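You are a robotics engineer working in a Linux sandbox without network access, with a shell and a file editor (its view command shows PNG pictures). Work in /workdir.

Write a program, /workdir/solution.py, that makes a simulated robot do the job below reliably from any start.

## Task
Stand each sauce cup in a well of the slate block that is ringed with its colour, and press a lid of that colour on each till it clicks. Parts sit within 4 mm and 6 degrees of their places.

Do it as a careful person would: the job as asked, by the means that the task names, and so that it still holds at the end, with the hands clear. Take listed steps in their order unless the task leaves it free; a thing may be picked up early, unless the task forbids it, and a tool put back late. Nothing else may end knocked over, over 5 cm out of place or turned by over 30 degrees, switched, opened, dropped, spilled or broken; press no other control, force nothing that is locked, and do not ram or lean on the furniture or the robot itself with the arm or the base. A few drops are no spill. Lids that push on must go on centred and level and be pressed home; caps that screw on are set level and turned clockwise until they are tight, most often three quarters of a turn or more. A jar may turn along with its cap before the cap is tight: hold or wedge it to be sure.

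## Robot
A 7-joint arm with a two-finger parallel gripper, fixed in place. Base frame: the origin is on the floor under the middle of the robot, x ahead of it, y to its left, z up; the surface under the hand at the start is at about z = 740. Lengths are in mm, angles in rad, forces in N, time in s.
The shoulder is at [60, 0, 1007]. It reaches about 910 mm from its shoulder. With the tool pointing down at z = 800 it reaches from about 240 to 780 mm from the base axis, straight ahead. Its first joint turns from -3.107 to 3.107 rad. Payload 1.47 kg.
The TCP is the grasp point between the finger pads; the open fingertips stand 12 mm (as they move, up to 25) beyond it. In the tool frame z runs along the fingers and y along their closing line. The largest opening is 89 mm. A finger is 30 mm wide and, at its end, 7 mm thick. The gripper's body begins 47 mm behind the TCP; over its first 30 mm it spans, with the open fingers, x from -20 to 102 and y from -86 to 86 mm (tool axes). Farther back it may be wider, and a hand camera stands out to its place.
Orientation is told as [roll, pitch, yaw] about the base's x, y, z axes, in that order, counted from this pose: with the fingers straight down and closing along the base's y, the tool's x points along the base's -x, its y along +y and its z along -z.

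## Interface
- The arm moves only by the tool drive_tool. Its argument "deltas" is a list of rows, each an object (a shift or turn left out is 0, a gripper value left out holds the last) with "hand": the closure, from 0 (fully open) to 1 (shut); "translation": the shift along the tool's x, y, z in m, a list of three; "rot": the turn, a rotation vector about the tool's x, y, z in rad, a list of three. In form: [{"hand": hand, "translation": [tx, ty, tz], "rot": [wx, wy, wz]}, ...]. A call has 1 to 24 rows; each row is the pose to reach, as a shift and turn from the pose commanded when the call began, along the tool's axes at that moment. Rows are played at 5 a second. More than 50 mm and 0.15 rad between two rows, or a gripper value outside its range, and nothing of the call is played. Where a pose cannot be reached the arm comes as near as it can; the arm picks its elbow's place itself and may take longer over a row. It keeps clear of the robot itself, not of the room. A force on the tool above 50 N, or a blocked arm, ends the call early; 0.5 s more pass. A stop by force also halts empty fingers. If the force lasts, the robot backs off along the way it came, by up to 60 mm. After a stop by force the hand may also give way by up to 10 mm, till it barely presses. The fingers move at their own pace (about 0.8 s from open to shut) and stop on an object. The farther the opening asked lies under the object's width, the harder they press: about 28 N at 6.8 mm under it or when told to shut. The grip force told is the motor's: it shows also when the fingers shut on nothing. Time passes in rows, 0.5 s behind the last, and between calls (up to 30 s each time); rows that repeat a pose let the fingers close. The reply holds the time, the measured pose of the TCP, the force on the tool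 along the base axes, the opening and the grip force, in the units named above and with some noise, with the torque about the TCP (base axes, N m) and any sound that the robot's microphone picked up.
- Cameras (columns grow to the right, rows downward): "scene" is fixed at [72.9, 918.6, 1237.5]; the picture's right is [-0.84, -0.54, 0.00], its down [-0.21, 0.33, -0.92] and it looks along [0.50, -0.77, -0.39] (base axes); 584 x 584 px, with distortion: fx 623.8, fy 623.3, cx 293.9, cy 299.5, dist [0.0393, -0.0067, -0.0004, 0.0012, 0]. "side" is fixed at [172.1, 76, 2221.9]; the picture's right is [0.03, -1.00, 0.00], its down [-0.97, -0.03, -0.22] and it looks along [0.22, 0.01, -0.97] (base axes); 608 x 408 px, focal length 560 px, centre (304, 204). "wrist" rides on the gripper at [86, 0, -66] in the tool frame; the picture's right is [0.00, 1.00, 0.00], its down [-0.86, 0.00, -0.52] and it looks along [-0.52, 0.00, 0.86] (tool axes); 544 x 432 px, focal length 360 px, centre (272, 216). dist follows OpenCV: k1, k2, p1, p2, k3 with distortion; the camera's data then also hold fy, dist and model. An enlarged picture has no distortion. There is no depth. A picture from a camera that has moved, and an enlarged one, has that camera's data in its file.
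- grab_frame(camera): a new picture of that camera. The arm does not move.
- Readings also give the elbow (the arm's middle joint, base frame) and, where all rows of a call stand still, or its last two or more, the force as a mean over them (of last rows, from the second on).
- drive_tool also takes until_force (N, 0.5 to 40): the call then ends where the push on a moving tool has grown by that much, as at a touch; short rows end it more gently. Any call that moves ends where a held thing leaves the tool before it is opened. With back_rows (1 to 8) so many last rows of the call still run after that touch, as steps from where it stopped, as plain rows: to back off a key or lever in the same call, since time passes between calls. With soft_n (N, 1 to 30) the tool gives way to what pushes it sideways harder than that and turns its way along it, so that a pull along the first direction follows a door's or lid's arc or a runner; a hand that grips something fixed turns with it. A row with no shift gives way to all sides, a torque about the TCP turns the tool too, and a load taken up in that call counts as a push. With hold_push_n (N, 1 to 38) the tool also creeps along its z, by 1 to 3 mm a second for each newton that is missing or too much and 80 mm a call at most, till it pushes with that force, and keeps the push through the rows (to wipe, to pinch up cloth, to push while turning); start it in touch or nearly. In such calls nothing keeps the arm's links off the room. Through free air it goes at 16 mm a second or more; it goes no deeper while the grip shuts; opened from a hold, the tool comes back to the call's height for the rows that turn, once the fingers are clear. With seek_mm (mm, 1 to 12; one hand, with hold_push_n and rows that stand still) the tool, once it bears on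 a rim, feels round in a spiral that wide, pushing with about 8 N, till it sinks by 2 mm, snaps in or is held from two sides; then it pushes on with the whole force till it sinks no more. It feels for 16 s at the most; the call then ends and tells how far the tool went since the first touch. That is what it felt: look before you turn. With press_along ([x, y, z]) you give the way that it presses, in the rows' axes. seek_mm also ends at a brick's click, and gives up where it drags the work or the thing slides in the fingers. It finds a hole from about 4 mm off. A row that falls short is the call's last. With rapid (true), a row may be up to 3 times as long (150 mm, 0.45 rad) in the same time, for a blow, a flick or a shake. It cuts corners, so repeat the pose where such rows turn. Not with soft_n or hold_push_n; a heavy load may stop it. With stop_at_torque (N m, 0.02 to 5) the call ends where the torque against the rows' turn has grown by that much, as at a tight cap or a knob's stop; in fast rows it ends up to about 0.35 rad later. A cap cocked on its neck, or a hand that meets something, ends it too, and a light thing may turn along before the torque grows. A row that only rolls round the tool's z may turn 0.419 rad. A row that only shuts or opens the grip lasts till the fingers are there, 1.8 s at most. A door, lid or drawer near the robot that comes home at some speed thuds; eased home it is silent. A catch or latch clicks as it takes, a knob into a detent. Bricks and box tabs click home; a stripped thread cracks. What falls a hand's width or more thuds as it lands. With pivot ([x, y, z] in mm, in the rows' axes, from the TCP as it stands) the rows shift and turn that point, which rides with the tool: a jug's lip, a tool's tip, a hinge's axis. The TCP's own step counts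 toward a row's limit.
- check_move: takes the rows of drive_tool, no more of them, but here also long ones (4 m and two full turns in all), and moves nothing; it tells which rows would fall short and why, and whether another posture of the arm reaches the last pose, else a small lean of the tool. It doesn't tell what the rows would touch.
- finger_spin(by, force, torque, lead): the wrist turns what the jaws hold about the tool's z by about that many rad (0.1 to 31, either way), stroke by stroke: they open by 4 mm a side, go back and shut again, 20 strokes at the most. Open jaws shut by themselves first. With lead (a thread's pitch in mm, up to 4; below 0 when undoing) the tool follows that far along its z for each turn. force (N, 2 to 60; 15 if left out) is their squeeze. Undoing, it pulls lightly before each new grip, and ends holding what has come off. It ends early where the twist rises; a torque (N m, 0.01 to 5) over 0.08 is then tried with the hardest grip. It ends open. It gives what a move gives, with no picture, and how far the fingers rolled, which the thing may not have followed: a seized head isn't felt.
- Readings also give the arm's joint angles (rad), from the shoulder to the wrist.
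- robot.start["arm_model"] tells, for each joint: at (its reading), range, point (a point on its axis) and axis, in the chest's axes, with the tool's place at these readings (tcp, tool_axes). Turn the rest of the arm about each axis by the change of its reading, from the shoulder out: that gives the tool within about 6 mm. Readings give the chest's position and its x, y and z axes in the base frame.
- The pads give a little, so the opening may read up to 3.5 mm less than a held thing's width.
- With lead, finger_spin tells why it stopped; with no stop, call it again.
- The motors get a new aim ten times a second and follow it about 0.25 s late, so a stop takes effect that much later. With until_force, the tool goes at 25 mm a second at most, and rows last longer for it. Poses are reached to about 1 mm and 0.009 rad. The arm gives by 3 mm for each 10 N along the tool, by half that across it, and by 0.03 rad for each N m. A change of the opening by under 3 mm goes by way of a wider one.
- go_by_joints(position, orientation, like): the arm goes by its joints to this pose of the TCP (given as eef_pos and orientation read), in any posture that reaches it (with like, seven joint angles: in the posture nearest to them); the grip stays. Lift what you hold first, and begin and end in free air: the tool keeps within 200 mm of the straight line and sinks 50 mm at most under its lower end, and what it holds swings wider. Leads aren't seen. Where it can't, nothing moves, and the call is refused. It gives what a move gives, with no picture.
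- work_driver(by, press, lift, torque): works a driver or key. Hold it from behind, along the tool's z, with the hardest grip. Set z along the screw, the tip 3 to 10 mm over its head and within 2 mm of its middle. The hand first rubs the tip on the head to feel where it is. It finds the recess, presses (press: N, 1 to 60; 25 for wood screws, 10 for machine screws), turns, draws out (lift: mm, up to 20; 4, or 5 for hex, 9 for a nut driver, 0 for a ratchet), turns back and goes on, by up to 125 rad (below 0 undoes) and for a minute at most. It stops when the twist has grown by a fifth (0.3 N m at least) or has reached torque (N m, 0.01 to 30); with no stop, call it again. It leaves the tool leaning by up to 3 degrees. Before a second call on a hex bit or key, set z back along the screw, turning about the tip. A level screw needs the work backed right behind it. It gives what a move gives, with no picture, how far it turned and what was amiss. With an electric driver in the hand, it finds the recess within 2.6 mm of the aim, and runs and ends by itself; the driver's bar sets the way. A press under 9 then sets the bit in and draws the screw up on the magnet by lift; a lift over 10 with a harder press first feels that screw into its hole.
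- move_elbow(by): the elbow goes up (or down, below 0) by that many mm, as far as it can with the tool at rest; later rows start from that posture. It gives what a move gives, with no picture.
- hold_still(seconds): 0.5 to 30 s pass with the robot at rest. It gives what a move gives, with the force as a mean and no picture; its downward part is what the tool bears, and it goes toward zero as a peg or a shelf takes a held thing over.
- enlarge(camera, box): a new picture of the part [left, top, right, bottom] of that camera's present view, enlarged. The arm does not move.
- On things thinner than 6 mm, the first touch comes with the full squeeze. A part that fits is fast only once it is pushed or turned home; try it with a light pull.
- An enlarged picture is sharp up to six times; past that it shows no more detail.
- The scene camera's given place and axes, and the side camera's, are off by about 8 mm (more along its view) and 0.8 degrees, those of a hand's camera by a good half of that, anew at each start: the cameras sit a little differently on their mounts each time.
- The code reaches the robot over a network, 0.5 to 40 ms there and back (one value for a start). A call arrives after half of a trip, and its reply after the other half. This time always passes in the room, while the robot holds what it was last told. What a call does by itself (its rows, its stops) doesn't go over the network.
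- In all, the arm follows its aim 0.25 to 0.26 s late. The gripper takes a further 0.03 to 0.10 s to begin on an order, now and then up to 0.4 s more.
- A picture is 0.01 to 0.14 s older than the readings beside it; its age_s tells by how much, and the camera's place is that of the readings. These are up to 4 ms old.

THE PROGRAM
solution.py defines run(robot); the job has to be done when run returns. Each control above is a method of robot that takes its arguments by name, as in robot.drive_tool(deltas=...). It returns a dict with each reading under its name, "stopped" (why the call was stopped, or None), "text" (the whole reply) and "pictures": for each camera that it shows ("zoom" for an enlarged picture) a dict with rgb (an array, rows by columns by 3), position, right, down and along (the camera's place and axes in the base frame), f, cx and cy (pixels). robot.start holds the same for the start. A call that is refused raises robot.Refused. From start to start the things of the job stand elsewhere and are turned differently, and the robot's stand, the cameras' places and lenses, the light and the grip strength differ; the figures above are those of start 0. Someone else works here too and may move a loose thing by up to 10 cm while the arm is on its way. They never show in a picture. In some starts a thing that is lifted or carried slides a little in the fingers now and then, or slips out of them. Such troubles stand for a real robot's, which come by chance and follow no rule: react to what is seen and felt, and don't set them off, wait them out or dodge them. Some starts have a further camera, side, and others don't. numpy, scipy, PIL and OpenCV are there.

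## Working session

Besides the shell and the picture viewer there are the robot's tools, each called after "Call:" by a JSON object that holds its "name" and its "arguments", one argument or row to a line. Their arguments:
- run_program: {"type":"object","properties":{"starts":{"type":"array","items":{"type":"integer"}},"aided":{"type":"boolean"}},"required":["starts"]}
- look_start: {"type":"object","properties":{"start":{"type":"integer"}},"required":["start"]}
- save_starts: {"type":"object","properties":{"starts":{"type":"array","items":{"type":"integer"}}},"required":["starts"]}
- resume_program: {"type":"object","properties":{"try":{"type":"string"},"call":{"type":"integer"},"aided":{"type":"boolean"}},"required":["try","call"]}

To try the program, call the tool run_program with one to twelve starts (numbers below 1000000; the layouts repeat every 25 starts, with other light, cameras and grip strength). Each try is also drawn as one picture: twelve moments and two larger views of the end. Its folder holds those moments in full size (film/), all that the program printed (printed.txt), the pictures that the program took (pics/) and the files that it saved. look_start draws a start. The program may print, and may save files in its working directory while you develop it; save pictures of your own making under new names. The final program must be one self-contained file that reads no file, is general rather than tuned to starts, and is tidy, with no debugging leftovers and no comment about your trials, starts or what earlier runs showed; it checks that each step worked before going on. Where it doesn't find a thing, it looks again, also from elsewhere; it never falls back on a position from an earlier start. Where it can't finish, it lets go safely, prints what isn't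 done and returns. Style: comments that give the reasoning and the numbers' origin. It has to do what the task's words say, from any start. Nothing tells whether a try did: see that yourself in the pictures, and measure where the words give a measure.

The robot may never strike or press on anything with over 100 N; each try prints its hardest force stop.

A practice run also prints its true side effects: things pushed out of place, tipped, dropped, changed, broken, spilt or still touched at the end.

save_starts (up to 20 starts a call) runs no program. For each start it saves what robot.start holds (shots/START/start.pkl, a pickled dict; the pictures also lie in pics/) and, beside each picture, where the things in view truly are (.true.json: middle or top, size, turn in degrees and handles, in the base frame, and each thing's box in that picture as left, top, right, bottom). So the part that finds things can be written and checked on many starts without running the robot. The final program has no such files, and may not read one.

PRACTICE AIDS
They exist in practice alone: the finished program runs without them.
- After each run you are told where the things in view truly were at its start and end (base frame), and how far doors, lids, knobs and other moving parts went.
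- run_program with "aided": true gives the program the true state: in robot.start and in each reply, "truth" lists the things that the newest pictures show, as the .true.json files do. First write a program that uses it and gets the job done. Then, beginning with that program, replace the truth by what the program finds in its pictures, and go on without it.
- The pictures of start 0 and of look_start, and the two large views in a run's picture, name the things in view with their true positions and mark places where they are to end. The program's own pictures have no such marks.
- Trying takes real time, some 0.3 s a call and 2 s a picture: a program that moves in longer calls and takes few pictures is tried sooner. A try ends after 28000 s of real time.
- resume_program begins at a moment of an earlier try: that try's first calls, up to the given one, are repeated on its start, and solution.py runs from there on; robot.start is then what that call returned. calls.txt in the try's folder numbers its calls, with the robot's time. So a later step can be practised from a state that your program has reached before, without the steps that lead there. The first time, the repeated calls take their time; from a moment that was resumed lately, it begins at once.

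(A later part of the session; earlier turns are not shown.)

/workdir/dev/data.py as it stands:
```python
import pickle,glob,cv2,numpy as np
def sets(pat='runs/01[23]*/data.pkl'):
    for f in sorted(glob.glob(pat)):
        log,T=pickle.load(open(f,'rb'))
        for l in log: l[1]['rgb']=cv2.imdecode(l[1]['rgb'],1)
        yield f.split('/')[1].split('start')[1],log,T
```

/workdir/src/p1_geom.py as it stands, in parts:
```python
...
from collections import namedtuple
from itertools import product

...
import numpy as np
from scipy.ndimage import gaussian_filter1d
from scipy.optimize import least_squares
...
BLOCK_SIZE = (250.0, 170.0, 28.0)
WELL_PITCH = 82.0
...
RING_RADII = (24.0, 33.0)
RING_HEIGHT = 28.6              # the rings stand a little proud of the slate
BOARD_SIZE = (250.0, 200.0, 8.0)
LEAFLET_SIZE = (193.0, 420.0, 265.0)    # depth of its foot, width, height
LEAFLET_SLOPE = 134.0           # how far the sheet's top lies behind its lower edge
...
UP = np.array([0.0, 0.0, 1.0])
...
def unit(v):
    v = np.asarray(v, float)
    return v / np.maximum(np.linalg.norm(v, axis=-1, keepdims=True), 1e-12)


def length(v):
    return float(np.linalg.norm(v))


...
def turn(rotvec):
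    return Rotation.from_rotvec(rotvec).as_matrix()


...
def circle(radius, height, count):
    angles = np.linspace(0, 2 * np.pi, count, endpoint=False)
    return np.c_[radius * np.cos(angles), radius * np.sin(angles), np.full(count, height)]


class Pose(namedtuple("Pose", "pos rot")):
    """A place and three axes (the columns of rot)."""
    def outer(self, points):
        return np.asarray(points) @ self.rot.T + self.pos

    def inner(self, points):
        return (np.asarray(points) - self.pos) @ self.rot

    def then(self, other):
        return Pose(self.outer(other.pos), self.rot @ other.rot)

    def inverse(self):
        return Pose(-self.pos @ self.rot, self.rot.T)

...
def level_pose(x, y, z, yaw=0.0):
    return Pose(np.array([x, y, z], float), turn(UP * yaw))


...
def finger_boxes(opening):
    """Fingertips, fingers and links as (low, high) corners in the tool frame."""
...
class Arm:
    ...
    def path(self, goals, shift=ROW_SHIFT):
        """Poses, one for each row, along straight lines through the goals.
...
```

View /workdir/dev/m.png

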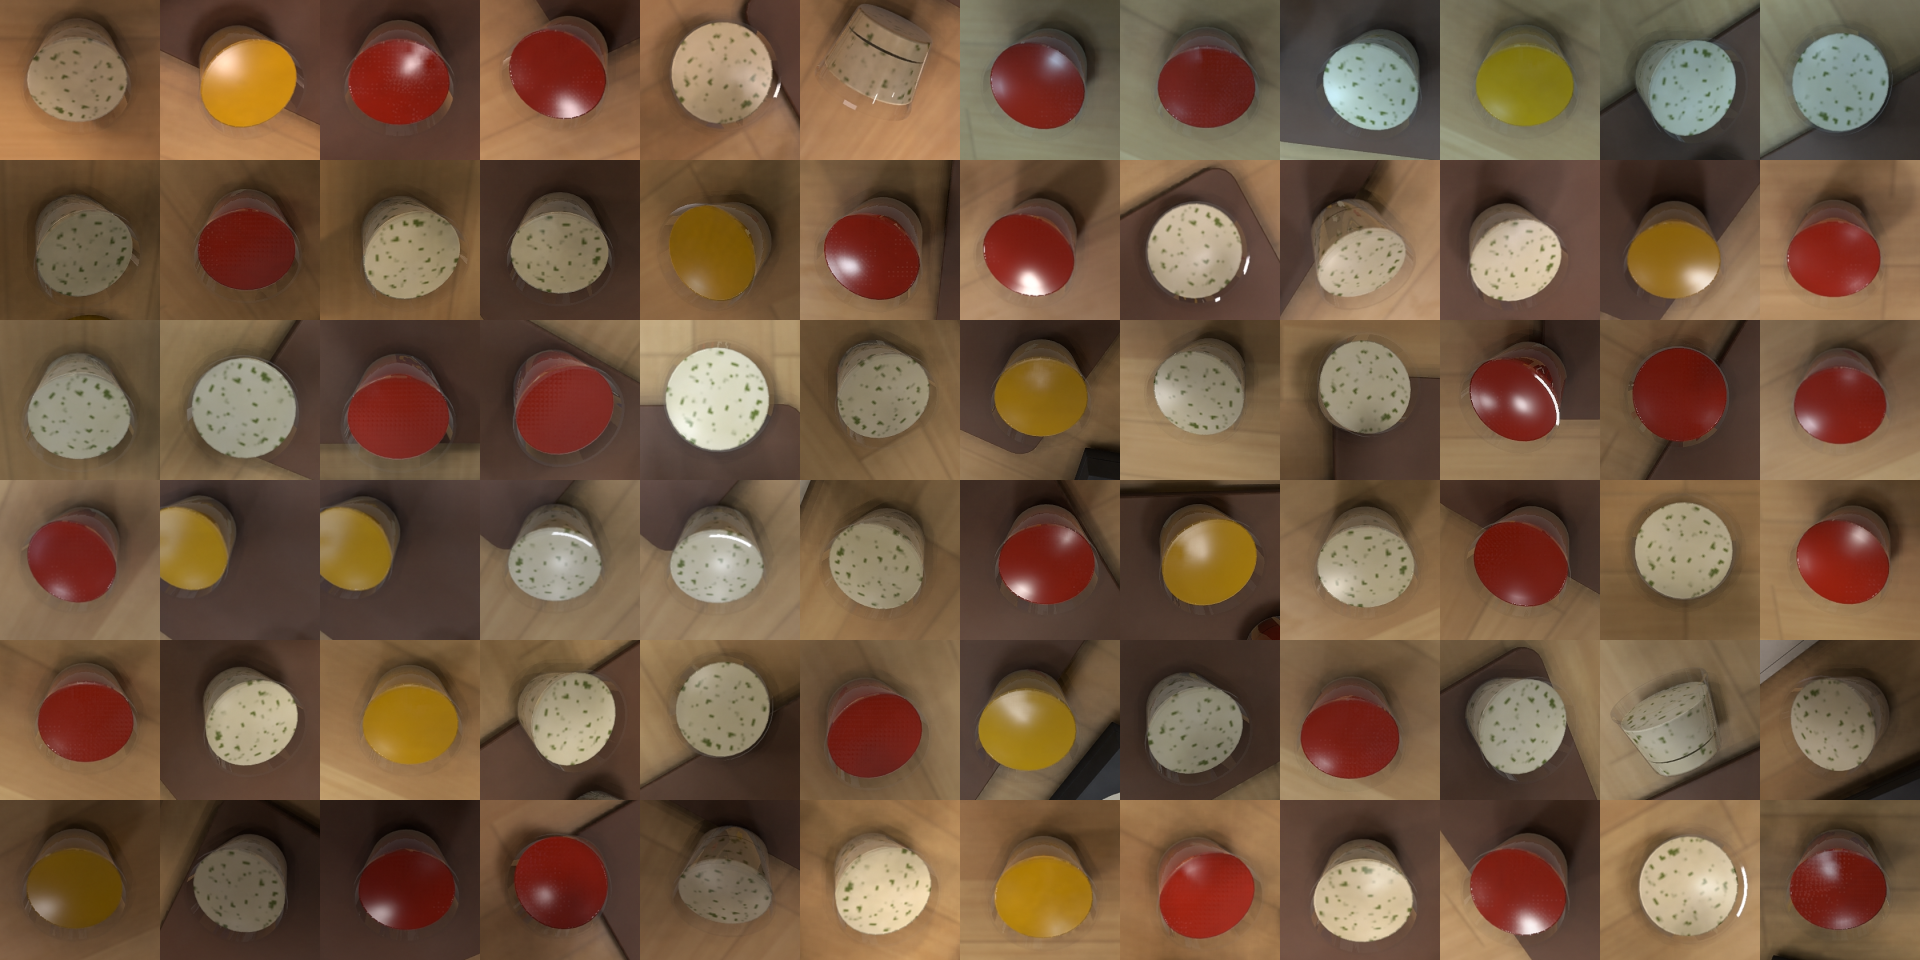

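```bash
cd /workdir; cat > src/p2_vision.py <<'E'

# --------------------------------------------------------------------------- pictures

COLOURS = ("red", "yellow", "cream")

# The plan is a picture of the table from above that covers all that the arm can reach.
PLAN_ORIGIN, PLAN_STEP, PLAN_SIZE = np.array([150.0, -850.0]), 2.0, (450, 850)


def ramp(values, zero, one):
    return np.clip((values - zero) / (one - zero), 0, 1)


def tones(rgb):
    """Log of red/green, of blue/green and of green. Shade changes only the last of them."""
    logs = np.log(cv2.GaussianBlur(rgb.astype(np.float32), (0, 0), 0.8) + 6)
    return np.dstack([logs[..., 0] - logs[..., 1], logs[..., 2] - logs[..., 1], logs[..., 1]])


def wood_tone(pictures):
    """The commonest warm tone is the table's; it serves as the grey card."""
    seen = np.vstack([tones(p["rgb"])[::4, ::4].reshape(-1, 3) for p in pictures])
    seen = seen[(seen[:, 2] > np.log(45)) & (seen[:, 0] - seen[:, 1] > 0.12)]
    counts, reds, blues = np.histogram2d(*seen[:, :2].T, bins=100, range=[[-1, 1]] * 2)
    i, j = np.unravel_index(cv2.GaussianBlur(counts, (0, 0), 2).argmax(), counts.shape)
    near = np.linalg.norm(seen[:, :2] - [reds[i], blues[j]], axis=1) < 0.08
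    return np.median(seen[near], axis=0)


class View:
    """A picture of the hand camera, with its geometry and the materials that it shows."""

    def __init__(self, picture, tool, opening, mount_error, wood):
        axes = np.c_[picture["right"], picture["down"], picture["along"]]
        self.told = Pose(np.array(picture["position"]), Rotation.from_matrix(axes).as_matrix())
        self.pose = self.told.then(mount_error)
        self.tool = tool
        self.focal = picture["f"]
        self.centre = np.array([picture["cx"], picture["cy"]]) - 0.5     # as array indices
        self.rgb = picture["rgb"]
        self.wood = wood
        # For edges, hue counts more than brightness, so that shadows mislead less. The
        # offset keeps the grain of dark pixels from looking like hue.
        red, green, blue = np.log(self.rgb.astype(np.float32) + 25).transpose(2, 0, 1)
        self.shades = np.dstack([1.6 * (red - green), 1.2 * (blue - green), 0.35 * (red + green)])
        self.open = np.ones(self.rgb.shape[:2], np.float32)
        for low, high in finger_boxes(opening)[:6]:
            self.hide(tool.outer(list(product(*zip(low, high)))), 5)

    def project(self, points):
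        local = self.pose.inner(points)
        return local[..., :2] / np.maximum(local[..., 2:], 5.0) * self.focal + self.centre

    def on_level(self, point, z):
        """Where the line of sight through the point meets the height z."""
        ray = point - self.pose.pos
        return self.pose.pos + ray * (z - self.pose.pos[2]) / ray[2]

    def hide(self, points, margin):
        """Leaves out what a convex thing covers, and a margin of pixels round it."""
        hull = cv2.convexHull(np.round(self.project(points)).astype(np.int32))
        cv2.fillConvexPoly(self.open, hull, 0)
        cv2.polylines(self.open, [hull], True, 0, 2 * margin)

    @staticmethod
    def sample(image, pixels):
        grid = pixels.reshape(len(pixels), -1, 2).astype(np.float32)
        values = cv2.remap(image, grid, None, cv2.INTER_LINEAR)
        return values.reshape(pixels.shape[:-1] + image.shape[2:])

    def share(self, material, points):
        """The share of the material at those of the points that are in sight."""
        pixels = self.project(points)
        weight = self.sample(self.open, pixels)
        return float(self.sample(self.materials[material], pixels) @ weight / (weight.sum() + 1e-6))

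    @cached_property
    def materials(self):
        """For each material, how much each pixel looks like it (0 to 1).

        The bounds lie between the materials' tones, taken relative to the wood's.
        """
        red, blue, light = (tones(self.rgb) - self.wood).astype(np.float32).transpose(2, 0, 1)
        pale = ramp(blue - red, 0.10, 0.22) * ramp(red, 0.0, -0.05) * ramp(blue, 0.62, 0.48)
        return {"red": ramp(red, 0.20, 0.34),
                "yellow": ramp(blue, -0.16, -0.34) * ramp(red, 0.34, 0.20),
                "cream": pale * ramp(light, -0.55, -0.25),
                "blue": ramp(blue, 0.48, 0.62),
                "brown": ramp(blue + red, 0.10, 0.20) * ramp(red, -0.08, -0.02) * ramp(red, 0.34, 0.24),
                "dark": ramp(light + red, -0.3, -0.8)}

    def plan(self, image, z):
        """The image as it lies on the plan at the height z."""
        corners = np.float32([[0, 0], [1, 0], [0, 1]]) * PLAN_STEP + PLAN_ORIGIN
        origin, along, across = self.pose.inner(np.c_[corners, np.full(3, z)])
        lens = np.array([[self.focal, 0, self.centre[0]], [0, self.focal, self.centre[1]], [0, 0, 1]])
        return cv2.warpPerspective(image, lens @ np.c_[along - origin, across - origin, origin],
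                                   PLAN_SIZE, flags=cv2.INTER_LINEAR | cv2.WARP_INVERSE_MAP)


def mosaic(views, material, z):
    seen = sum(v.plan(v.open, z) for v in views)
    return sum(v.plan(v.materials[material] * v.open, z) for v in views) / np.maximum(seen, 0.5)


def best_match(plan, pattern, reach, yaws):
    """Finds the place and yaw at which a pattern fits the plan best.

    pattern(x, y) lists pairs of an area and its weight; the score is the weighted sum of the
    plan's means over the areas. Gives (score, x, y, yaw).
    """
    ticks = np.arange(-round(reach / PLAN_STEP), round(reach / PLAN_STEP) + 1) * PLAN_STEP
    x, y = np.meshgrid(ticks, ticks)
    matches = []
    for yaw in yaws:
        cos, sin = np.cos(yaw), np.sin(yaw)
        kernel = sum(area * weight / area.sum()
                     for area, weight in pattern(cos * x + sin * y, cos * y - sin * x))
        scores = cv2.filter2D(plan, -1, kernel.astype(np.float32), borderType=cv2.BORDER_CONSTANT)
        _, score, _, cell = cv2.minMaxLoc(scores)
        matches.append((score, *(PLAN_ORIGIN + np.array(cell) * PLAN_STEP), yaw))
    return max(matches)


# --------------------------------------------------------------------------- fitting outlines

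# An outline is a function (pose, view) -> points and tangents, in the thing's own axes, of
# the edges that the view should show.

Edges = namedtuple("Edges", "points normals offsets strengths")
Fit = namedtuple("Fit", "pose score")


def find_edges(view, outline, pose, spread, darker_outside=False):
    """Looks for the picture's edge across each point of an outline, within about spread mm.

    Gives the points that are in sight, their normals in space, how far along them the edges
    lie, and how distinct these are (0 to 1).
    """
    local, tangents = outline(pose, view)
    points, tangents = pose.outer(local), tangents @ pose.rot.T
    normals = unit(np.cross(points - view.pose.pos, tangents))
    pixels = view.project(points)
    across = view.project(points + normals) - pixels
    along = view.project(points + tangents) - pixels
    # Half a pixel to a step, yet no more steps than a wide search needs.
    step = max(0.5 / np.median(np.linalg.norm(across, axis=1)), spread / 8)
    count = int(np.ceil(2 * spread / step)) + 3
    offsets = np.arange(-count, count + 1) * step
    lines = pixels[:, None] + across[:, None] * offsets[:, None]
    seen = view.sample(view.open, lines) > 0.99
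    # Three lines side by side even out grain and the herbs in the sauce.
    shades = sum(view.sample(view.shades, lines + along[:, None] * side) for side in (-0.9, 0, 0.9)) / 3
    slopes = gaussian_filter1d(shades, 1.3, axis=1, order=1)
    contrast = np.linalg.norm(slopes, axis=2) * minimum_filter1d(seen, 7, axis=1)
    if darker_outside:
        contrast *= slopes[..., 2] < 0
    before, here, after = contrast[:, :-2], contrast[:, 1:-1], contrast[:, 2:]
    strength = here ** 2 / (here ** 2 + 0.014 ** 2) * (here >= before) * (here >= after)
    merit = strength * here ** 0.25 * np.exp(-0.5 * (offsets[1:-1] / spread) ** 2)
    best = np.arange(len(points)), merit.argmax(axis=1)
    between = (after - before)[best] / (2 * (2 * here - before - after)[best] + 1e-9)
    found = offsets[1:-1][best[1]] + np.clip(between, -0.5, 0.5) * step
    keep = seen[:, count - 3:count + 4].all(axis=1)
    return Edges(points[keep], normals[keep], found[keep], strength[best][keep])


def join(edge_sets):
    return Edges(*(np.concatenate(column) for column in zip(*edge_sets)))


def leverage(edges, frame):
    """How each edge point moves along its normal as the thing shifts and turns in a frame."""
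    return np.c_[edges.normals @ frame.rot,
                 np.cross(edges.points - frame.pos, edges.normals) @ frame.rot]


def robust_step(matrix, edges, spread, doubt, so_far):
    """The change that brings an outline onto its edges, heedless of stray ones.

    doubt tells how far each unknown may be from its first guess, and so_far how far it
    has come.
    """
    prior = np.diag(1 / np.maximum(doubt, 1e-5) ** 2)
    noise = max(0.5, spread / 2)
    change = np.zeros(len(doubt))
    for scale in (1.5, 0.7, 0.4):
        misfit = (edges.offsets - matrix @ change) / (scale * spread)
        weighted = matrix.T * (edges.strengths / (1 + misfit ** 2) ** 2 / noise ** 2)
        change = np.linalg.solve(weighted @ matrix + prior, weighted @ edges.offsets - prior @ so_far)
    return change


def support(edges, tolerance):
    """The share of an outline that has a distinct edge on it."""
    return float(np.sum(edges.strengths * np.exp(-0.5 * (edges.offsets / tolerance) ** 2))
                 / (len(edges.offsets) + 5))


def fit(views, outline, pose, doubt, spreads, frame=None, **options):
    """Moves a thing from the given pose till its outline lies on the edges of all views.

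    doubt holds three shifts and three turns, along the axes of frame and about its origin
    (by default the base axes and the thing's origin); a zero keeps that one as it is.
    """
    frame = frame or Pose(pose.pos, np.eye(3))
    in_frame = frame.inverse().then(pose)
    so_far = np.zeros(6)
    for spread in spreads:
        edges = join(find_edges(v, outline, pose, spread, **options) for v in views)
        change = robust_step(leverage(edges, frame), edges, spread, doubt, so_far)
        so_far += change
        frame = frame.then(Pose(change[:3], turn(change[3:])))
        pose = frame.then(in_frame)
    edges = join(find_edges(v, outline, pose, spreads[-1], **options) for v in views)
    return Fit(pose, support(edges, 0.6 * spreads[-1]))


def circle_edge(radius, height, count):
    points = circle(radius, height, count)
    return points, np.cross(UP, points) / radius


def line_edges(corners, count):
    shares = (np.arange(count)[:, None] + 0.5) / count
    sides = list(zip(np.array(corners[:-1], float), np.array(corners[1:], float)))
    return (np.vstack([a + (b - a) * shares for a, b in sides]),
            np.vstack([np.tile(unit(b - a), (count, 1)) for a, b in sides]))


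# --------------------------------------------------------------------------- block, boards, leaflet

ON_TABLE = np.array([20, 20, 0, 0, 0, 0.2])     # the doubt of a thing that can only slide
WELLS = np.array([(i * WELL_PITCH, j * WELL_PITCH, 0) for i in (-1, 0, 1) for j in (-0.5, 0.5)])


def ring_outline(_pose, _view):
    """The rings' outer edges, which neither cups nor lids cover from above."""
    points, tangents = circle_edge(RING_RADII[1], RING_HEIGHT, 40)
    return np.vstack([points + well for well in WELLS]), np.tile(tangents, (len(WELLS), 1))


def fit_block(views, pose, spreads=(4, 2, 1, 0.7)):
    return fit(views, ring_outline, pose, ON_TABLE, spreads, darker_outside=True)


def find_block(views, table):
    """The block is the dark rectangle with six light rings. Gives its rough pose, or None."""
    def pattern(x, y):
        radius = np.min([np.hypot(x - wx, y - wy) for wx, wy, _ in WELLS], axis=0)
        edge = np.maximum(np.abs(x) - BLOCK_SIZE[0] / 2, np.abs(y) - BLOCK_SIZE[1] / 2)
        return [((edge < 0) & (radius > RING_RADII[1] + 2), 1.0),
                ((radius > RING_RADII[0]) & (radius < RING_RADII[1]), -0.7),
                ((edge > 4) & (edge < 16), -0.3)]

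    score, x, y, yaw = best_match(mosaic(views, "dark", table + RING_HEIGHT), pattern, 176,
                                  np.radians(np.arange(0, 180, 3)))
    return level_pose(x, y, table, yaw) if score > 0.3 else None


def calibrate(views, block):
    """Finds how the camera sits on its mount, and with that the block's true pose.

    The rings are level and must come out in one place, however the hand is turned and
    tilted. Gives the mount's error and the block's fit.
    """
    error = Pose(np.zeros(3), np.eye(3))
    doubt = np.array([10, 10, 15, 0.02, 0.02, 0.02, 30, 30, 30, 0, 0, 0.2])
    so_far = np.zeros(12)
    for spread in (7, 7, 5, 3, 2, 1, 1, 0.7, 0.7):
        for view in views:
            view.pose = view.told.then(error)
        sets = [find_edges(v, ring_outline, block, spread, darker_outside=True) for v in views]
        matrix = np.vstack([np.c_[-leverage(e, v.pose), leverage(e, block)] for e, v in zip(sets, views)])
        change = robust_step(matrix, join(sets), spread, doubt, so_far)
        so_far += change
        error = error.then(Pose(change[:3], turn(change[3:6])))
        block = block.then(Pose(change[6:9], turn(change[9:])))
    for view in views:
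        view.pose = view.told.then(error)
    return error, fit_block(views, block, (0.7,))


def ring_colours(views, block):
    ring = circle(RING_RADII[1] - 2.5, RING_HEIGHT, 24)
    return [max(COLOURS, key=lambda c: sum(v.share(c, block.outer(ring + well)) for v in views))
            for well in WELLS]


def find_boards(views, table):
    """The poses of the two boards; a finger must not come down on their edges."""
    half_x, half_y, height = BOARD_SIZE[0] / 2, BOARD_SIZE[1] / 2, BOARD_SIZE[2]

    def pattern(x, y):
        edge = np.maximum(np.abs(x) - half_x, np.abs(y) - half_y)
        return [(edge < 0, 0.5), ((edge > -16) & (edge < 0), 0.5), ((edge > 0) & (edge < 16), -1.0)]

    def outline(_pose, _view):
        return line_edges([(i * half_x, j * half_y, height - 1)
                           for i, j in ((1, 1), (-1, 1), (-1, -1), (1, -1), (1, 1))], 20)

    boards = []
    for material in ("blue", "brown"):
        score, x, y, yaw = best_match(mosaic(views, material, table + height), pattern, 184,
                                      np.radians(np.arange(0, 180, 4)))
        if score > 0.3:
            boards.append(fit(views, outline, level_pose(x, y, table, yaw), ON_TABLE, (5, 3, 2)).pose)
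    return boards


def find_leaflet(views, table):
    """The pose of the middle of the sheet's lower edge, x pointing to its back; or None."""
    half, rise = LEAFLET_SIZE[1] / 2, LEAFLET_SIZE[2]

    def pattern(x, y):
        # The ends tell the sheet's lower edge from the foot of the wall, which runs on.
        within, beside = np.abs(y) < half, np.abs(np.abs(y) - half - 30) < 25
        return [(within & (x > 0) & (x < 16), 1.0), (within & (x < 0) & (x > -12), -0.8),
                (beside & (x > 0) & (x < 16), -0.6)]

    def outline(_pose, _view):
        return line_edges([(LEAFLET_SLOPE / 2, half, rise / 2), (0, half, 1), (0, -half, 1),
                           (LEAFLET_SLOPE / 2, -half, rise / 2)], 30)

    score, x, y, yaw = best_match(mosaic(views, "cream", table), pattern, 270,
                                  np.radians(np.arange(-60, 61, 2)))
    if score < 0.35:
        return None
    return fit(views, outline, level_pose(x, y, table, yaw), ON_TABLE, (8, 5, 3, 2)).pose

E
sed -i 's/^from itertools import product/from functools import cached_property\nfrom itertools import product/; s/^from scipy.ndimage import gaussian_filter1d/from scipy.ndimage import gaussian_filter1d, minimum_filter1d/; /least_squares/d' src/p1_geom.py
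cat > dev/lib.py <<'E'
import glob,sys,time
sys.path.insert(0,'/workdir/dev')
from data import *
for f in sorted(glob.glob('/workdir/src/p[1-9]*.py')): exec(compile(open(f).read(),f,'exec'))
np.set_printoptions(suppress=True,precision=2,linewidth=200)
I3=Pose(np.zeros(3),np.eye(3))
E
cat > dev/t_cal.py <<'E'
from lib import *
C={}
for n,log,T in sets():
    t0=time.time()
    wood=wood_tone([l[1] for l in log if l[0]=='survey'])
    mk=lambda l,e: View(l[1],Pose(*l[2]),l[3],e,wood)
    S=[mk(l,I3) for l in log if l[0]=='survey']; K=[mk(l,I3) for l in log if l[0]=='cal']
    b=find_block(S,740)
    e,f=calibrate(K+S,b); b=f.pose
    e2,f2=calibrate(K,b)
    tb=[t for t in T if 'block' in t['name']][0]; lf=[t for t in T if 'leaflet' in t['name']][0]
    L=find_leaflet(S,b.pos[2]); B=find_boards(S,b.pos[2])
    yaw=lambda p: np.degrees(np.arctan2(p.rot[1,0],p.rot[0,0]))
    print(n,wood[:2],'err',e.pos,'blk',b.pos-tb['centre']+[0,0,14],round(f2.pose.pos[2]-740,2),round(f.score,2),''.join(c[0] for c in ring_colours(K,b)),'leaf',None if L is None else ((L.outer([96.5,0,133])-lf['centre'])[:2],round(yaw(L)-lf['yaw']-90,1).item()),'boards',[round(min(length((p.pos-t['centre'])[:2]) for t in T if 'board' in t['name']),1) for p in B],round(time.time()-t0,1))
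    C[n]=(wood,tuple(e),tuple(b),tuple(L))
pickle.dump(C,open('dev/cal.pkl','wb'))
E
python3 dev/t_cal.py
```

```text
1 [ 0.29 -0.37] err [0.56 7.23 7.86] blk [-0.08  0.1   0.6 ] 0.2 0.6 crrccy leaf (array([1.94, 0.75]), 0.2) boards [0.3, 0.7] 4.5
12 [ 0.02 -0.21] err [-0.84  1.06  2.5 ] blk [-0.64 -0.38  0.69] 0.63 0.67 yccrrc leaf (array([1.49, 0.01]), 0.1) boards [0.7, 1.4] 3.8
102 [ 0.19 -0.35] err [ 0.16 -1.77  5.3 ] blk [-0.29  0.6   0.05] 0.07 0.76 crrccy leaf (array([1.36, 0.77]), 0.0) boards [0.8, 0.4] 4.1
103 [ 0.26 -0.35] err [ 2.38 -3.14 -4.7 ] blk [0.22 0.77 1.6 ] 0.69 0.58 crrccy leaf (array([1.23, 1.26]), 0.0) boards [1.2, 0.8] 4.3
106 [ 0.16 -0.3 ] err [-0.25 -0.58 10.57] blk [-0.23  0.19  1.25] 13.02 0.64 crrccy leaf (array([ 1.74, -0.16]), 0.2) boards [1.2, 1.0] 4.1
107 [ 0.23 -0.35] err [ 1.09  4.32 -3.76] blk [-0.2   0.29  0.31] -0.81 0.77 yccrrc leaf (array([ 1.63, -0.6 ]), -0.1) boards [1.0, 0.4] 4.4
108 [ 0.18 -0.29] err [ 2.98  3.27 -7.31] blk [-0.98  0.13  1.26] 0.77 0.52 crrccy leaf (array([0.45, 0.36]), 0.4) boards [2.3, 2.5] 4.1
110 [ 0.23 -0.38] err [0.6  1.39 2.35] blk [-0.09 -0.32  0.47] 0.11 0.62 yccrrc leaf (array([ 2.01, -0.55]), 0.4) boards [0.2, 0.7] 4.1
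112 [ 0.23 -0.39] err [-3.25  2.58 -0.98] blk [-0.54 -0.25 -0.14] -0.4 0.63 yccrrc leaf (array([ 1.49, -0.06]), 0.0) boards [0.4, 0.8] 3.9
116 [ 0.19 -0.31] err [2.13 0.71 1.29] blk [-0.03  0.59  1.42] 1.55 0.65 crrccy leaf (array([3.05, 0.01]), -0.9) boards [1.6, 1.1] 4.2
117 [ 0.27 -0.37] err [-0.19  1.49 -0.57] blk [-0.39  0.08  0.61] -0.08 0.66 crrccy leaf (array([1.71, 0.01]), -0.1) boards [0.8, 1.0] 4.4
120 [ 0.25 -0.4 ] err [-2.98 -0.06  4.4 ] blk [-0.28 -0.99  2.13] 0.35 0.61 crrccy leaf (array([ 0.48, -0.15]), 0.3) boards [1.2, 1.6] 4.2
121 [ 0.2  -0.35] err [1.04 0.42 1.53] blk [ 0.01 -0.26  0.4 ] -0.37 0.69 crrccy leaf (array([2.04, 0.55]), -0.1) boards [0.1, 0.8] 4.1
122 [ 0.17 -0.35] err [ 0.46 -2.27 -2.14] blk [-0.45  0.54  0.66] 0.53 0.51 crrccy leaf (array([1.23, 0.69]), 0.4) boards [0.6, 0.7] 4.1
```

```bash
cd /workdir && ls -la . dev src runs | head -100
```

```text
.:
total 52
drwxr-xr-x  8 agent agent  4096 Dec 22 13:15 .
drwxr-xr-x 22 root  root   4096 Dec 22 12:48 ..
drwxr-xr-x  2 agent agent  4096 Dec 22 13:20 dev
drwxr-xr-x  2 agent agent  4096 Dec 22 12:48 pics
drwxr-xr-x 25 agent agent  4096 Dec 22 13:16 runs
drwxr-xr-x 27 agent agent  4096 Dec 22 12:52 shots
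-rw-r--r--  1 agent agent 14787 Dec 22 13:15 solution.py
drwxr-xr-x  2 agent agent  4096 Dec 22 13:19 src
drwxr-xr-x  3 agent agent  4096 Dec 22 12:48 start0

dev:
total 3668
drwxr-xr-x 2 agent agent    4096 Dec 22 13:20 .
drwxr-xr-x 8 agent agent    4096 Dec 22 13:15 ..
-rw-r--r-- 1 agent agent    2293 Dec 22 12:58 ba.py
-rw-r--r-- 1 agent agent    1501 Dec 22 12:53 base.py
-rw-r--r-- 1 agent agent    7587 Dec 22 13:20 cal.pkl
-rw-r--r-- 1 agent agent     833 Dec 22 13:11 col.py
-rw-r--r-- 1 agent agent   14787 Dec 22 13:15 collect.py
-rw-r--r-- 1 agent agent     267 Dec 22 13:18 data.py
-rw-r--r-- 1 agent agent     260 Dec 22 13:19 lib.py
-rw-r--r-- 1 agent agent 2094279 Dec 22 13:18 m.png
-rw-r--r-- 1 agent agent 1592173 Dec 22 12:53 m2.png
-rw-r--r-- 1 agent agent     465 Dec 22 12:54 mont.py
-rw-r--r-- 1 agent agent     757 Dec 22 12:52 summ.py
-rw-r--r-- 1 agent agent    1043 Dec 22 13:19 t_cal.py

runs:
total 100
drwxr-xr-x 25 agent agent 4096 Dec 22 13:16 .
drwxr-xr-x  8 agent agent 4096 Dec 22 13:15 ..
drwxr-xr-x  4 agent agent 4096 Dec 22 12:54 003_start0
drwxr-xr-x  4 agent agent 4096 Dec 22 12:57 004_start0
drwxr-xr-x  4 agent agent 4096 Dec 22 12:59 005_start19
drwxr-xr-x  4 agent agent 4096 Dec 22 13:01 006_start19
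drwxr-xr-x  4 agent agent 4096 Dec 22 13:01 007_start19
drwxr-xr-x  4 agent agent 4096 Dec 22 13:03 008_start19
drwxr-xr-x  4 agent agent 4096 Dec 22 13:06 009_start19
drwxr-xr-x  4 agent agent 4096 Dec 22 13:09 010_start19
drwxr-xr-x  4 agent agent 4096 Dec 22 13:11 011_start19
drwxr-xr-x  4 agent agent 4096 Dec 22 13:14 012_start1
drwxr-xr-x  4 agent agent 4096 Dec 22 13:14 012_start12
drwxr-xr-x  4 agent agent 4096 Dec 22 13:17 013_start102
drwxr-xr-x  4 agent agent 4096 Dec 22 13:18 013_start103
drwxr-xr-x  4 agent agent 4096 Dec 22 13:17 013_start106
drwxr-xr-x  4 agent agent 4096 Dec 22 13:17 013_start107
drwxr-xr-x  4 agent agent 4096 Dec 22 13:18 013_start108
drwxr-xr-x  4 agent agent 4096 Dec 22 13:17 013_start110
drwxr-xr-x  4 agent agent 4096 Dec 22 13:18 013_start112
drwxr-xr-x  4 agent agent 4096 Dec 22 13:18 013_start116
drwxr-xr-x  4 agent agent 4096 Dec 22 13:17 013_start117
drwxr-xr-x  4 agent agent 4096 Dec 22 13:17 013_start120
drwxr-xr-x  4 agent agent 4096 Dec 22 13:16 013_start121
drwxr-xr-x  4 agent agent 4096 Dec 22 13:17 013_start122

src:
total 36
drwxr-xr-x 2 agent agent  4096 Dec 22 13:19 .
drwxr-xr-x 8 agent agent  4096 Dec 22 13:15 ..
-rw-r--r-- 1 agent agent 11437 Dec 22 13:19 p1_geom.py
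-rw-r--r-- 1 agent agent 15597 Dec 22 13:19 p2_vision.py
```

```bash
cd /workdir && cat src/p1_geom.py
```

```text
"""Stand six sauce cups in the ringed wells of a slate block and snap their lids on.

The hand camera does all the looking. It is first calibrated on the block's rings. Each
part is then measured from close by, gripped in a pose that is in reach and clear of its
neighbours, measured again in the fingers, and set down by touch. Every step is checked by
sight, touch or sound, and one that failed is done again from a fresh look.

Lengths are in mm, angles in rad and forces in N, in the robot's base frame.
"""
from collections import namedtuple
from functools import cached_property
from itertools import product

import cv2
import numpy as np
from scipy.ndimage import gaussian_filter1d, minimum_filter1d
from scipy.spatial.transform import Rotation

# Sizes of the things, as measured with the calibrated camera, the jaws and by touch.
BLOCK_SIZE = (250.0, 170.0, 28.0)
WELL_PITCH = 82.0
WELL_DEPTH = 16.0
RING_RADII = (24.0, 33.0)
RING_HEIGHT = 28.6              # the rings stand a little proud of the slate
BOARD_SIZE = (250.0, 200.0, 8.0)
LEAFLET_SIZE = (193.0, 420.0, 265.0)    # depth of its foot, width, height
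LEAFLET_SLOPE = 134.0           # how far the sheet's top lies behind its lower edge
RADIUS = {"cup": 24.5, "lid": 28.0}
HEIGHT = {"cup": 36.0, "lid": 9.5}
LID_OVERLAP = 6.0               # a lid that is home reaches this far under the cup's rim

# From the robot's description.
TABLE_GUESS = 740.0             # refined by the calibration
FULL_OPENING = 89.0
PAD_HALF_WIDTH = 15.0
TOOL_DOWN = np.diag([-1.0, 1.0, -1.0])
ROWS_PER_CALL = 24
ROW_SHIFT, ROW_TURN = 42.0, 0.13        # a little under the limits, 50 mm and 0.15 rad

UP = np.array([0.0, 0.0, 1.0])


class Stuck(Exception):
    """A step cannot be done as things are; the message tells why."""


# --------------------------------------------------------------------------- geometry

def unit(v):
    v = np.asarray(v, float)
    return v / np.maximum(np.linalg.norm(v, axis=-1, keepdims=True), 1e-12)


def length(v):
    return float(np.linalg.norm(v))


def wrap(angle):
    return (angle + np.pi) % (2 * np.pi) - np.pi


def angle_between(a, b):
    return float(np.arccos(np.clip(unit(a) @ unit(b), -1, 1)))


def turn(rotvec):
    return Rotation.from_rotvec(rotvec).as_matrix()


def turn_between(a, b):
    """The rotation vector, in a's axes, that takes the axes a to the axes b."""
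    return Rotation.from_matrix(a.T @ b).as_rotvec()


def swing(a, b):
    """The rotation vector of the shortest turn from direction a to direction b."""
    axis = np.cross(a, b)
    if length(axis) < 1e-9:
        axis = np.cross(a, np.eye(3)[np.argmin(np.abs(a))])
    return unit(axis) * angle_between(a, b)


def circle(radius, height, count):
    angles = np.linspace(0, 2 * np.pi, count, endpoint=False)
    return np.c_[radius * np.cos(angles), radius * np.sin(angles), np.full(count, height)]


class Pose(namedtuple("Pose", "pos rot")):
    """A place and three axes (the columns of rot)."""

    def outer(self, points):
        return np.asarray(points) @ self.rot.T + self.pos

    def inner(self, points):
        return (np.asarray(points) - self.pos) @ self.rot

    def then(self, other):
        return Pose(self.outer(other.pos), self.rot @ other.rot)

    def inverse(self):
        return Pose(-self.pos @ self.rot, self.rot.T)

    def shifted(self, by):
        return Pose(self.pos + by, self.rot)

    @property
    def axis(self):
        return self.rot[:, 2]


def level_pose(x, y, z, yaw=0.0):
    return Pose(np.array([x, y, z], float), turn(UP * yaw))


class Box(namedtuple("Box", "pose low high")):
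    """An obstacle that spans low..high in the axes of its pose."""

    def distance(self, points):
        local = self.pose.inner(points)
        return _outside_by(np.maximum(np.subtract(self.low, local), local - self.high))


class Drum(namedtuple("Drum", "pose radius height")):
    """A cylindrical obstacle that stands on its pose."""

    def distance(self, points):
        x, y, z = self.pose.inner(points).T
        return _outside_by(np.c_[np.hypot(x, y) - self.radius, np.maximum(-z, z - self.height)])


def _outside_by(excess):
    """Signed distance from a solid, given how far each point exceeds each of its bounds."""
    return np.linalg.norm(np.maximum(excess, 0), axis=1) + np.minimum(excess.max(axis=1), 0)


def slab(pose, size):
    return Box(pose, (-size[0] / 2, -size[1] / 2, -10.0), (size[0] / 2, size[1] / 2, size[2]))


def clearance(points, obstacles):
    return min((float(o.distance(points).min()) for o in obstacles), default=np.inf)


def tip_length(opening):
    """How far the fingertips stand beyond the TCP.

    The fingers ride on 55 mm links, which gives the described 12 mm when they are open and
    25 mm at most, at an opening of 18 mm.
    """
    return np.sqrt(55.0 ** 2 - (opening / 2 - 9.0) ** 2) - 29.9


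def finger_boxes(opening):
    """Fingertips, fingers and links as (low, high) corners in the tool frame."""
    gap, tip = opening / 2, tip_length(opening)
    boxes = []
    # Half width, inner and outer face from the pad, and extent behind the tip, from pictures.
    for half, inner, outer, front, back in ((15, 0, 7, 0, 12), (15, 0, 14, 12, 36),
                                            (15, 0, 26, 36, 58), (12, 10, 44, 62, 100)):
        boxes.append(((-half, gap + inner, tip - back), (half, gap + outer, tip - front)))
        boxes.append(((-half, -gap - outer, tip - back), (half, -gap - inner, tip - front)))
    return boxes


# The gripper's body in two steps, the box on its back, the wrist, the camera and its stalk.
BODY_BOXES = (((-26, -51, -80), (26, 51, -47)), ((-36, -51, -150), (36, 51, -80)),
              ((-56, -25, -125), (-33, 25, -79)), ((-42, -50, -290), (42, 50, -150)),
              ((72, -15, -92), (104, 15, -52)), ((36, -6, -125), (72, 6, -80)))


def box_skin(low, high, spacing):
    """Points on the faces of a box."""
    ticks = [np.linspace(a, b, int(np.ceil((b - a) / spacing)) + 1) for a, b in zip(low, high)]
    grid = np.stack(np.meshgrid(*ticks), axis=-1).reshape(-1, 3)
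    return grid[((grid == low) | (grid == high)).any(axis=1)]


def hand_points(opening):
    """Points on the hand's surface, closer together on the fingers, which work near things."""
    return np.vstack([box_skin(*box, 10) for box in finger_boxes(opening)[:4]]
                     + [box_skin(*box, 16) for box in finger_boxes(opening)[4:]]
                     + [box_skin(*box, 26) for box in BODY_BOXES])


# --------------------------------------------------------------------------- the arm

class Arm:
    """Moves the tool through poses of the base frame and keeps the newest readings."""

    def __init__(self, robot):
        self.robot = robot
        self.sounds = []
        self._read(robot.start)
        model = robot.start["arm_model"]
        point = np.array(model["point"])
        self.shoulder = point[1] + robot.start["chest position"]
        self.span = length(point[3] - point[1]) + length(point[4] - point[3])
        self.wrist_offset = length(np.cross(point[6] - point[4], model["axis"][6]))
        self.hand_length = abs((model["tcp"] - point[4]) @ model["axis"][6])

    def _read(self, reply):
        rot = Rotation.from_euler("xyz", reply["orientation"]).as_matrix() @ TOOL_DOWN
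        self.pose = Pose(np.array(reply["eef_pos"], float), rot)
        self.opening = reply["opening"]
        self.force = np.array(reply.get("mean force", reply["contact_force"]))
        self.last_joint = reply["joint angles"][6]
        self.stopped = reply["stopped"]
        if "heard" in reply:
            self.sounds.append(str(reply["heard"]))

    def slack(self, pose):
        """How much of the arm's span from shoulder to wrist is left over at this pose."""
        x, y, z = pose.inner(self.shoulder)
        return self.span - np.hypot(z + self.hand_length, np.hypot(x, y) - self.wrist_offset)

    def bearing(self, pos):
        return np.arctan2(pos[1] - self.shoulder[1], pos[0] - self.shoulder[0])

    def lean_and_twist(self, pose):
        """Splits the tool's turn into a lean from the vertical and a twist about its axis.

        With no twist the camera points away from the robot and the last joint is in the
        middle of its range; that joint reads about minus the twist.
        """
        lean = swing(-UP, pose.axis)
        level = turn(-lean) @ pose.rot
        return lean, wrap(np.arctan2(level[1, 0], level[0, 0]) - self.bearing(pose.pos))

    def compose(self, pos, lean, twist):
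        yaw = twist + self.bearing(pos) + np.pi
        return Pose(np.asarray(pos, float), turn(lean) @ turn(UP * yaw) @ TOOL_DOWN)

    def path(self, goals, shift=ROW_SHIFT):
        """Poses, one for each row, along straight lines through the goals.

        The twist is blended, not the shortest turn taken, so that the last joint never has
        to pass its end stop.
        """
        pos = self.pose.pos
        lean, twist = self.lean_and_twist(self.pose)
        twist = wrap(twist + self.last_joint) - self.last_joint
        poses = [self.pose]
        for goal in goals:
            goal_lean, goal_twist = self.lean_and_twist(goal)
            count = max(1, int(np.ceil(length(goal.pos - pos) / shift)))
            while True:
                leg = [self.compose(pos + (goal.pos - pos) * t, lean + (goal_lean - lean) * t,
                                    twist + (goal_twist - twist) * t)
                       for t in np.arange(1, count + 1) / count]
                worst = max(length(turn_between(a.rot, b.rot))
                            for a, b in zip(poses[-1:] + leg, leg))
                if worst <= ROW_TURN:
                    break
                count = int(np.ceil(count * worst / ROW_TURN))
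            poses += leg
            pos, lean, twist = goal.pos, goal_lean, goal_twist
        return poses[1:]

    def _rows(self, poses, opening=None):
        """Rows count from the measured pose, so each call also takes out the last one's error."""
        grip = {} if opening is None else {"hand": float(1 - opening / FULL_OPENING)}
        return [{"translation": (self.pose.inner(p.pos) / 1000).tolist(),
                 "rot": turn_between(self.pose.rot, p.rot).tolist(), **grip} for p in poses]

    def play(self, poses, opening=None, **options):
        """Plays the poses; tells whether they ran to their end."""
        for first in range(0, len(poses), ROWS_PER_CALL):
            rows = self._rows(poses[first:first + ROWS_PER_CALL], opening)
            try:
                self._read(self.robot.drive_tool(deltas=rows, **options))
            except self.robot.Refused as refusal:
                raise Stuck(f"a move was refused: {refusal}") from refusal
            if self.stopped:
                return False
        return True

    def move(self, *goals, shift=ROW_SHIFT, **options):
        return self.play(self.path(goals, shift), **options)

    def grip(self, opening):
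        self.play([self.pose], opening)

    def can_reach(self, goals):
        """Asks the robot whether it would get through the goals from where it is."""
        poses = self.path(goals)
        stride = int(np.ceil(len(poses) / ROWS_PER_CALL))
        try:
            reply = self.robot.check_move(deltas=self._rows(poses[::-stride][::-1]))
        except self.robot.Refused:
            return False
        return "fall short" not in reply["text"]
```

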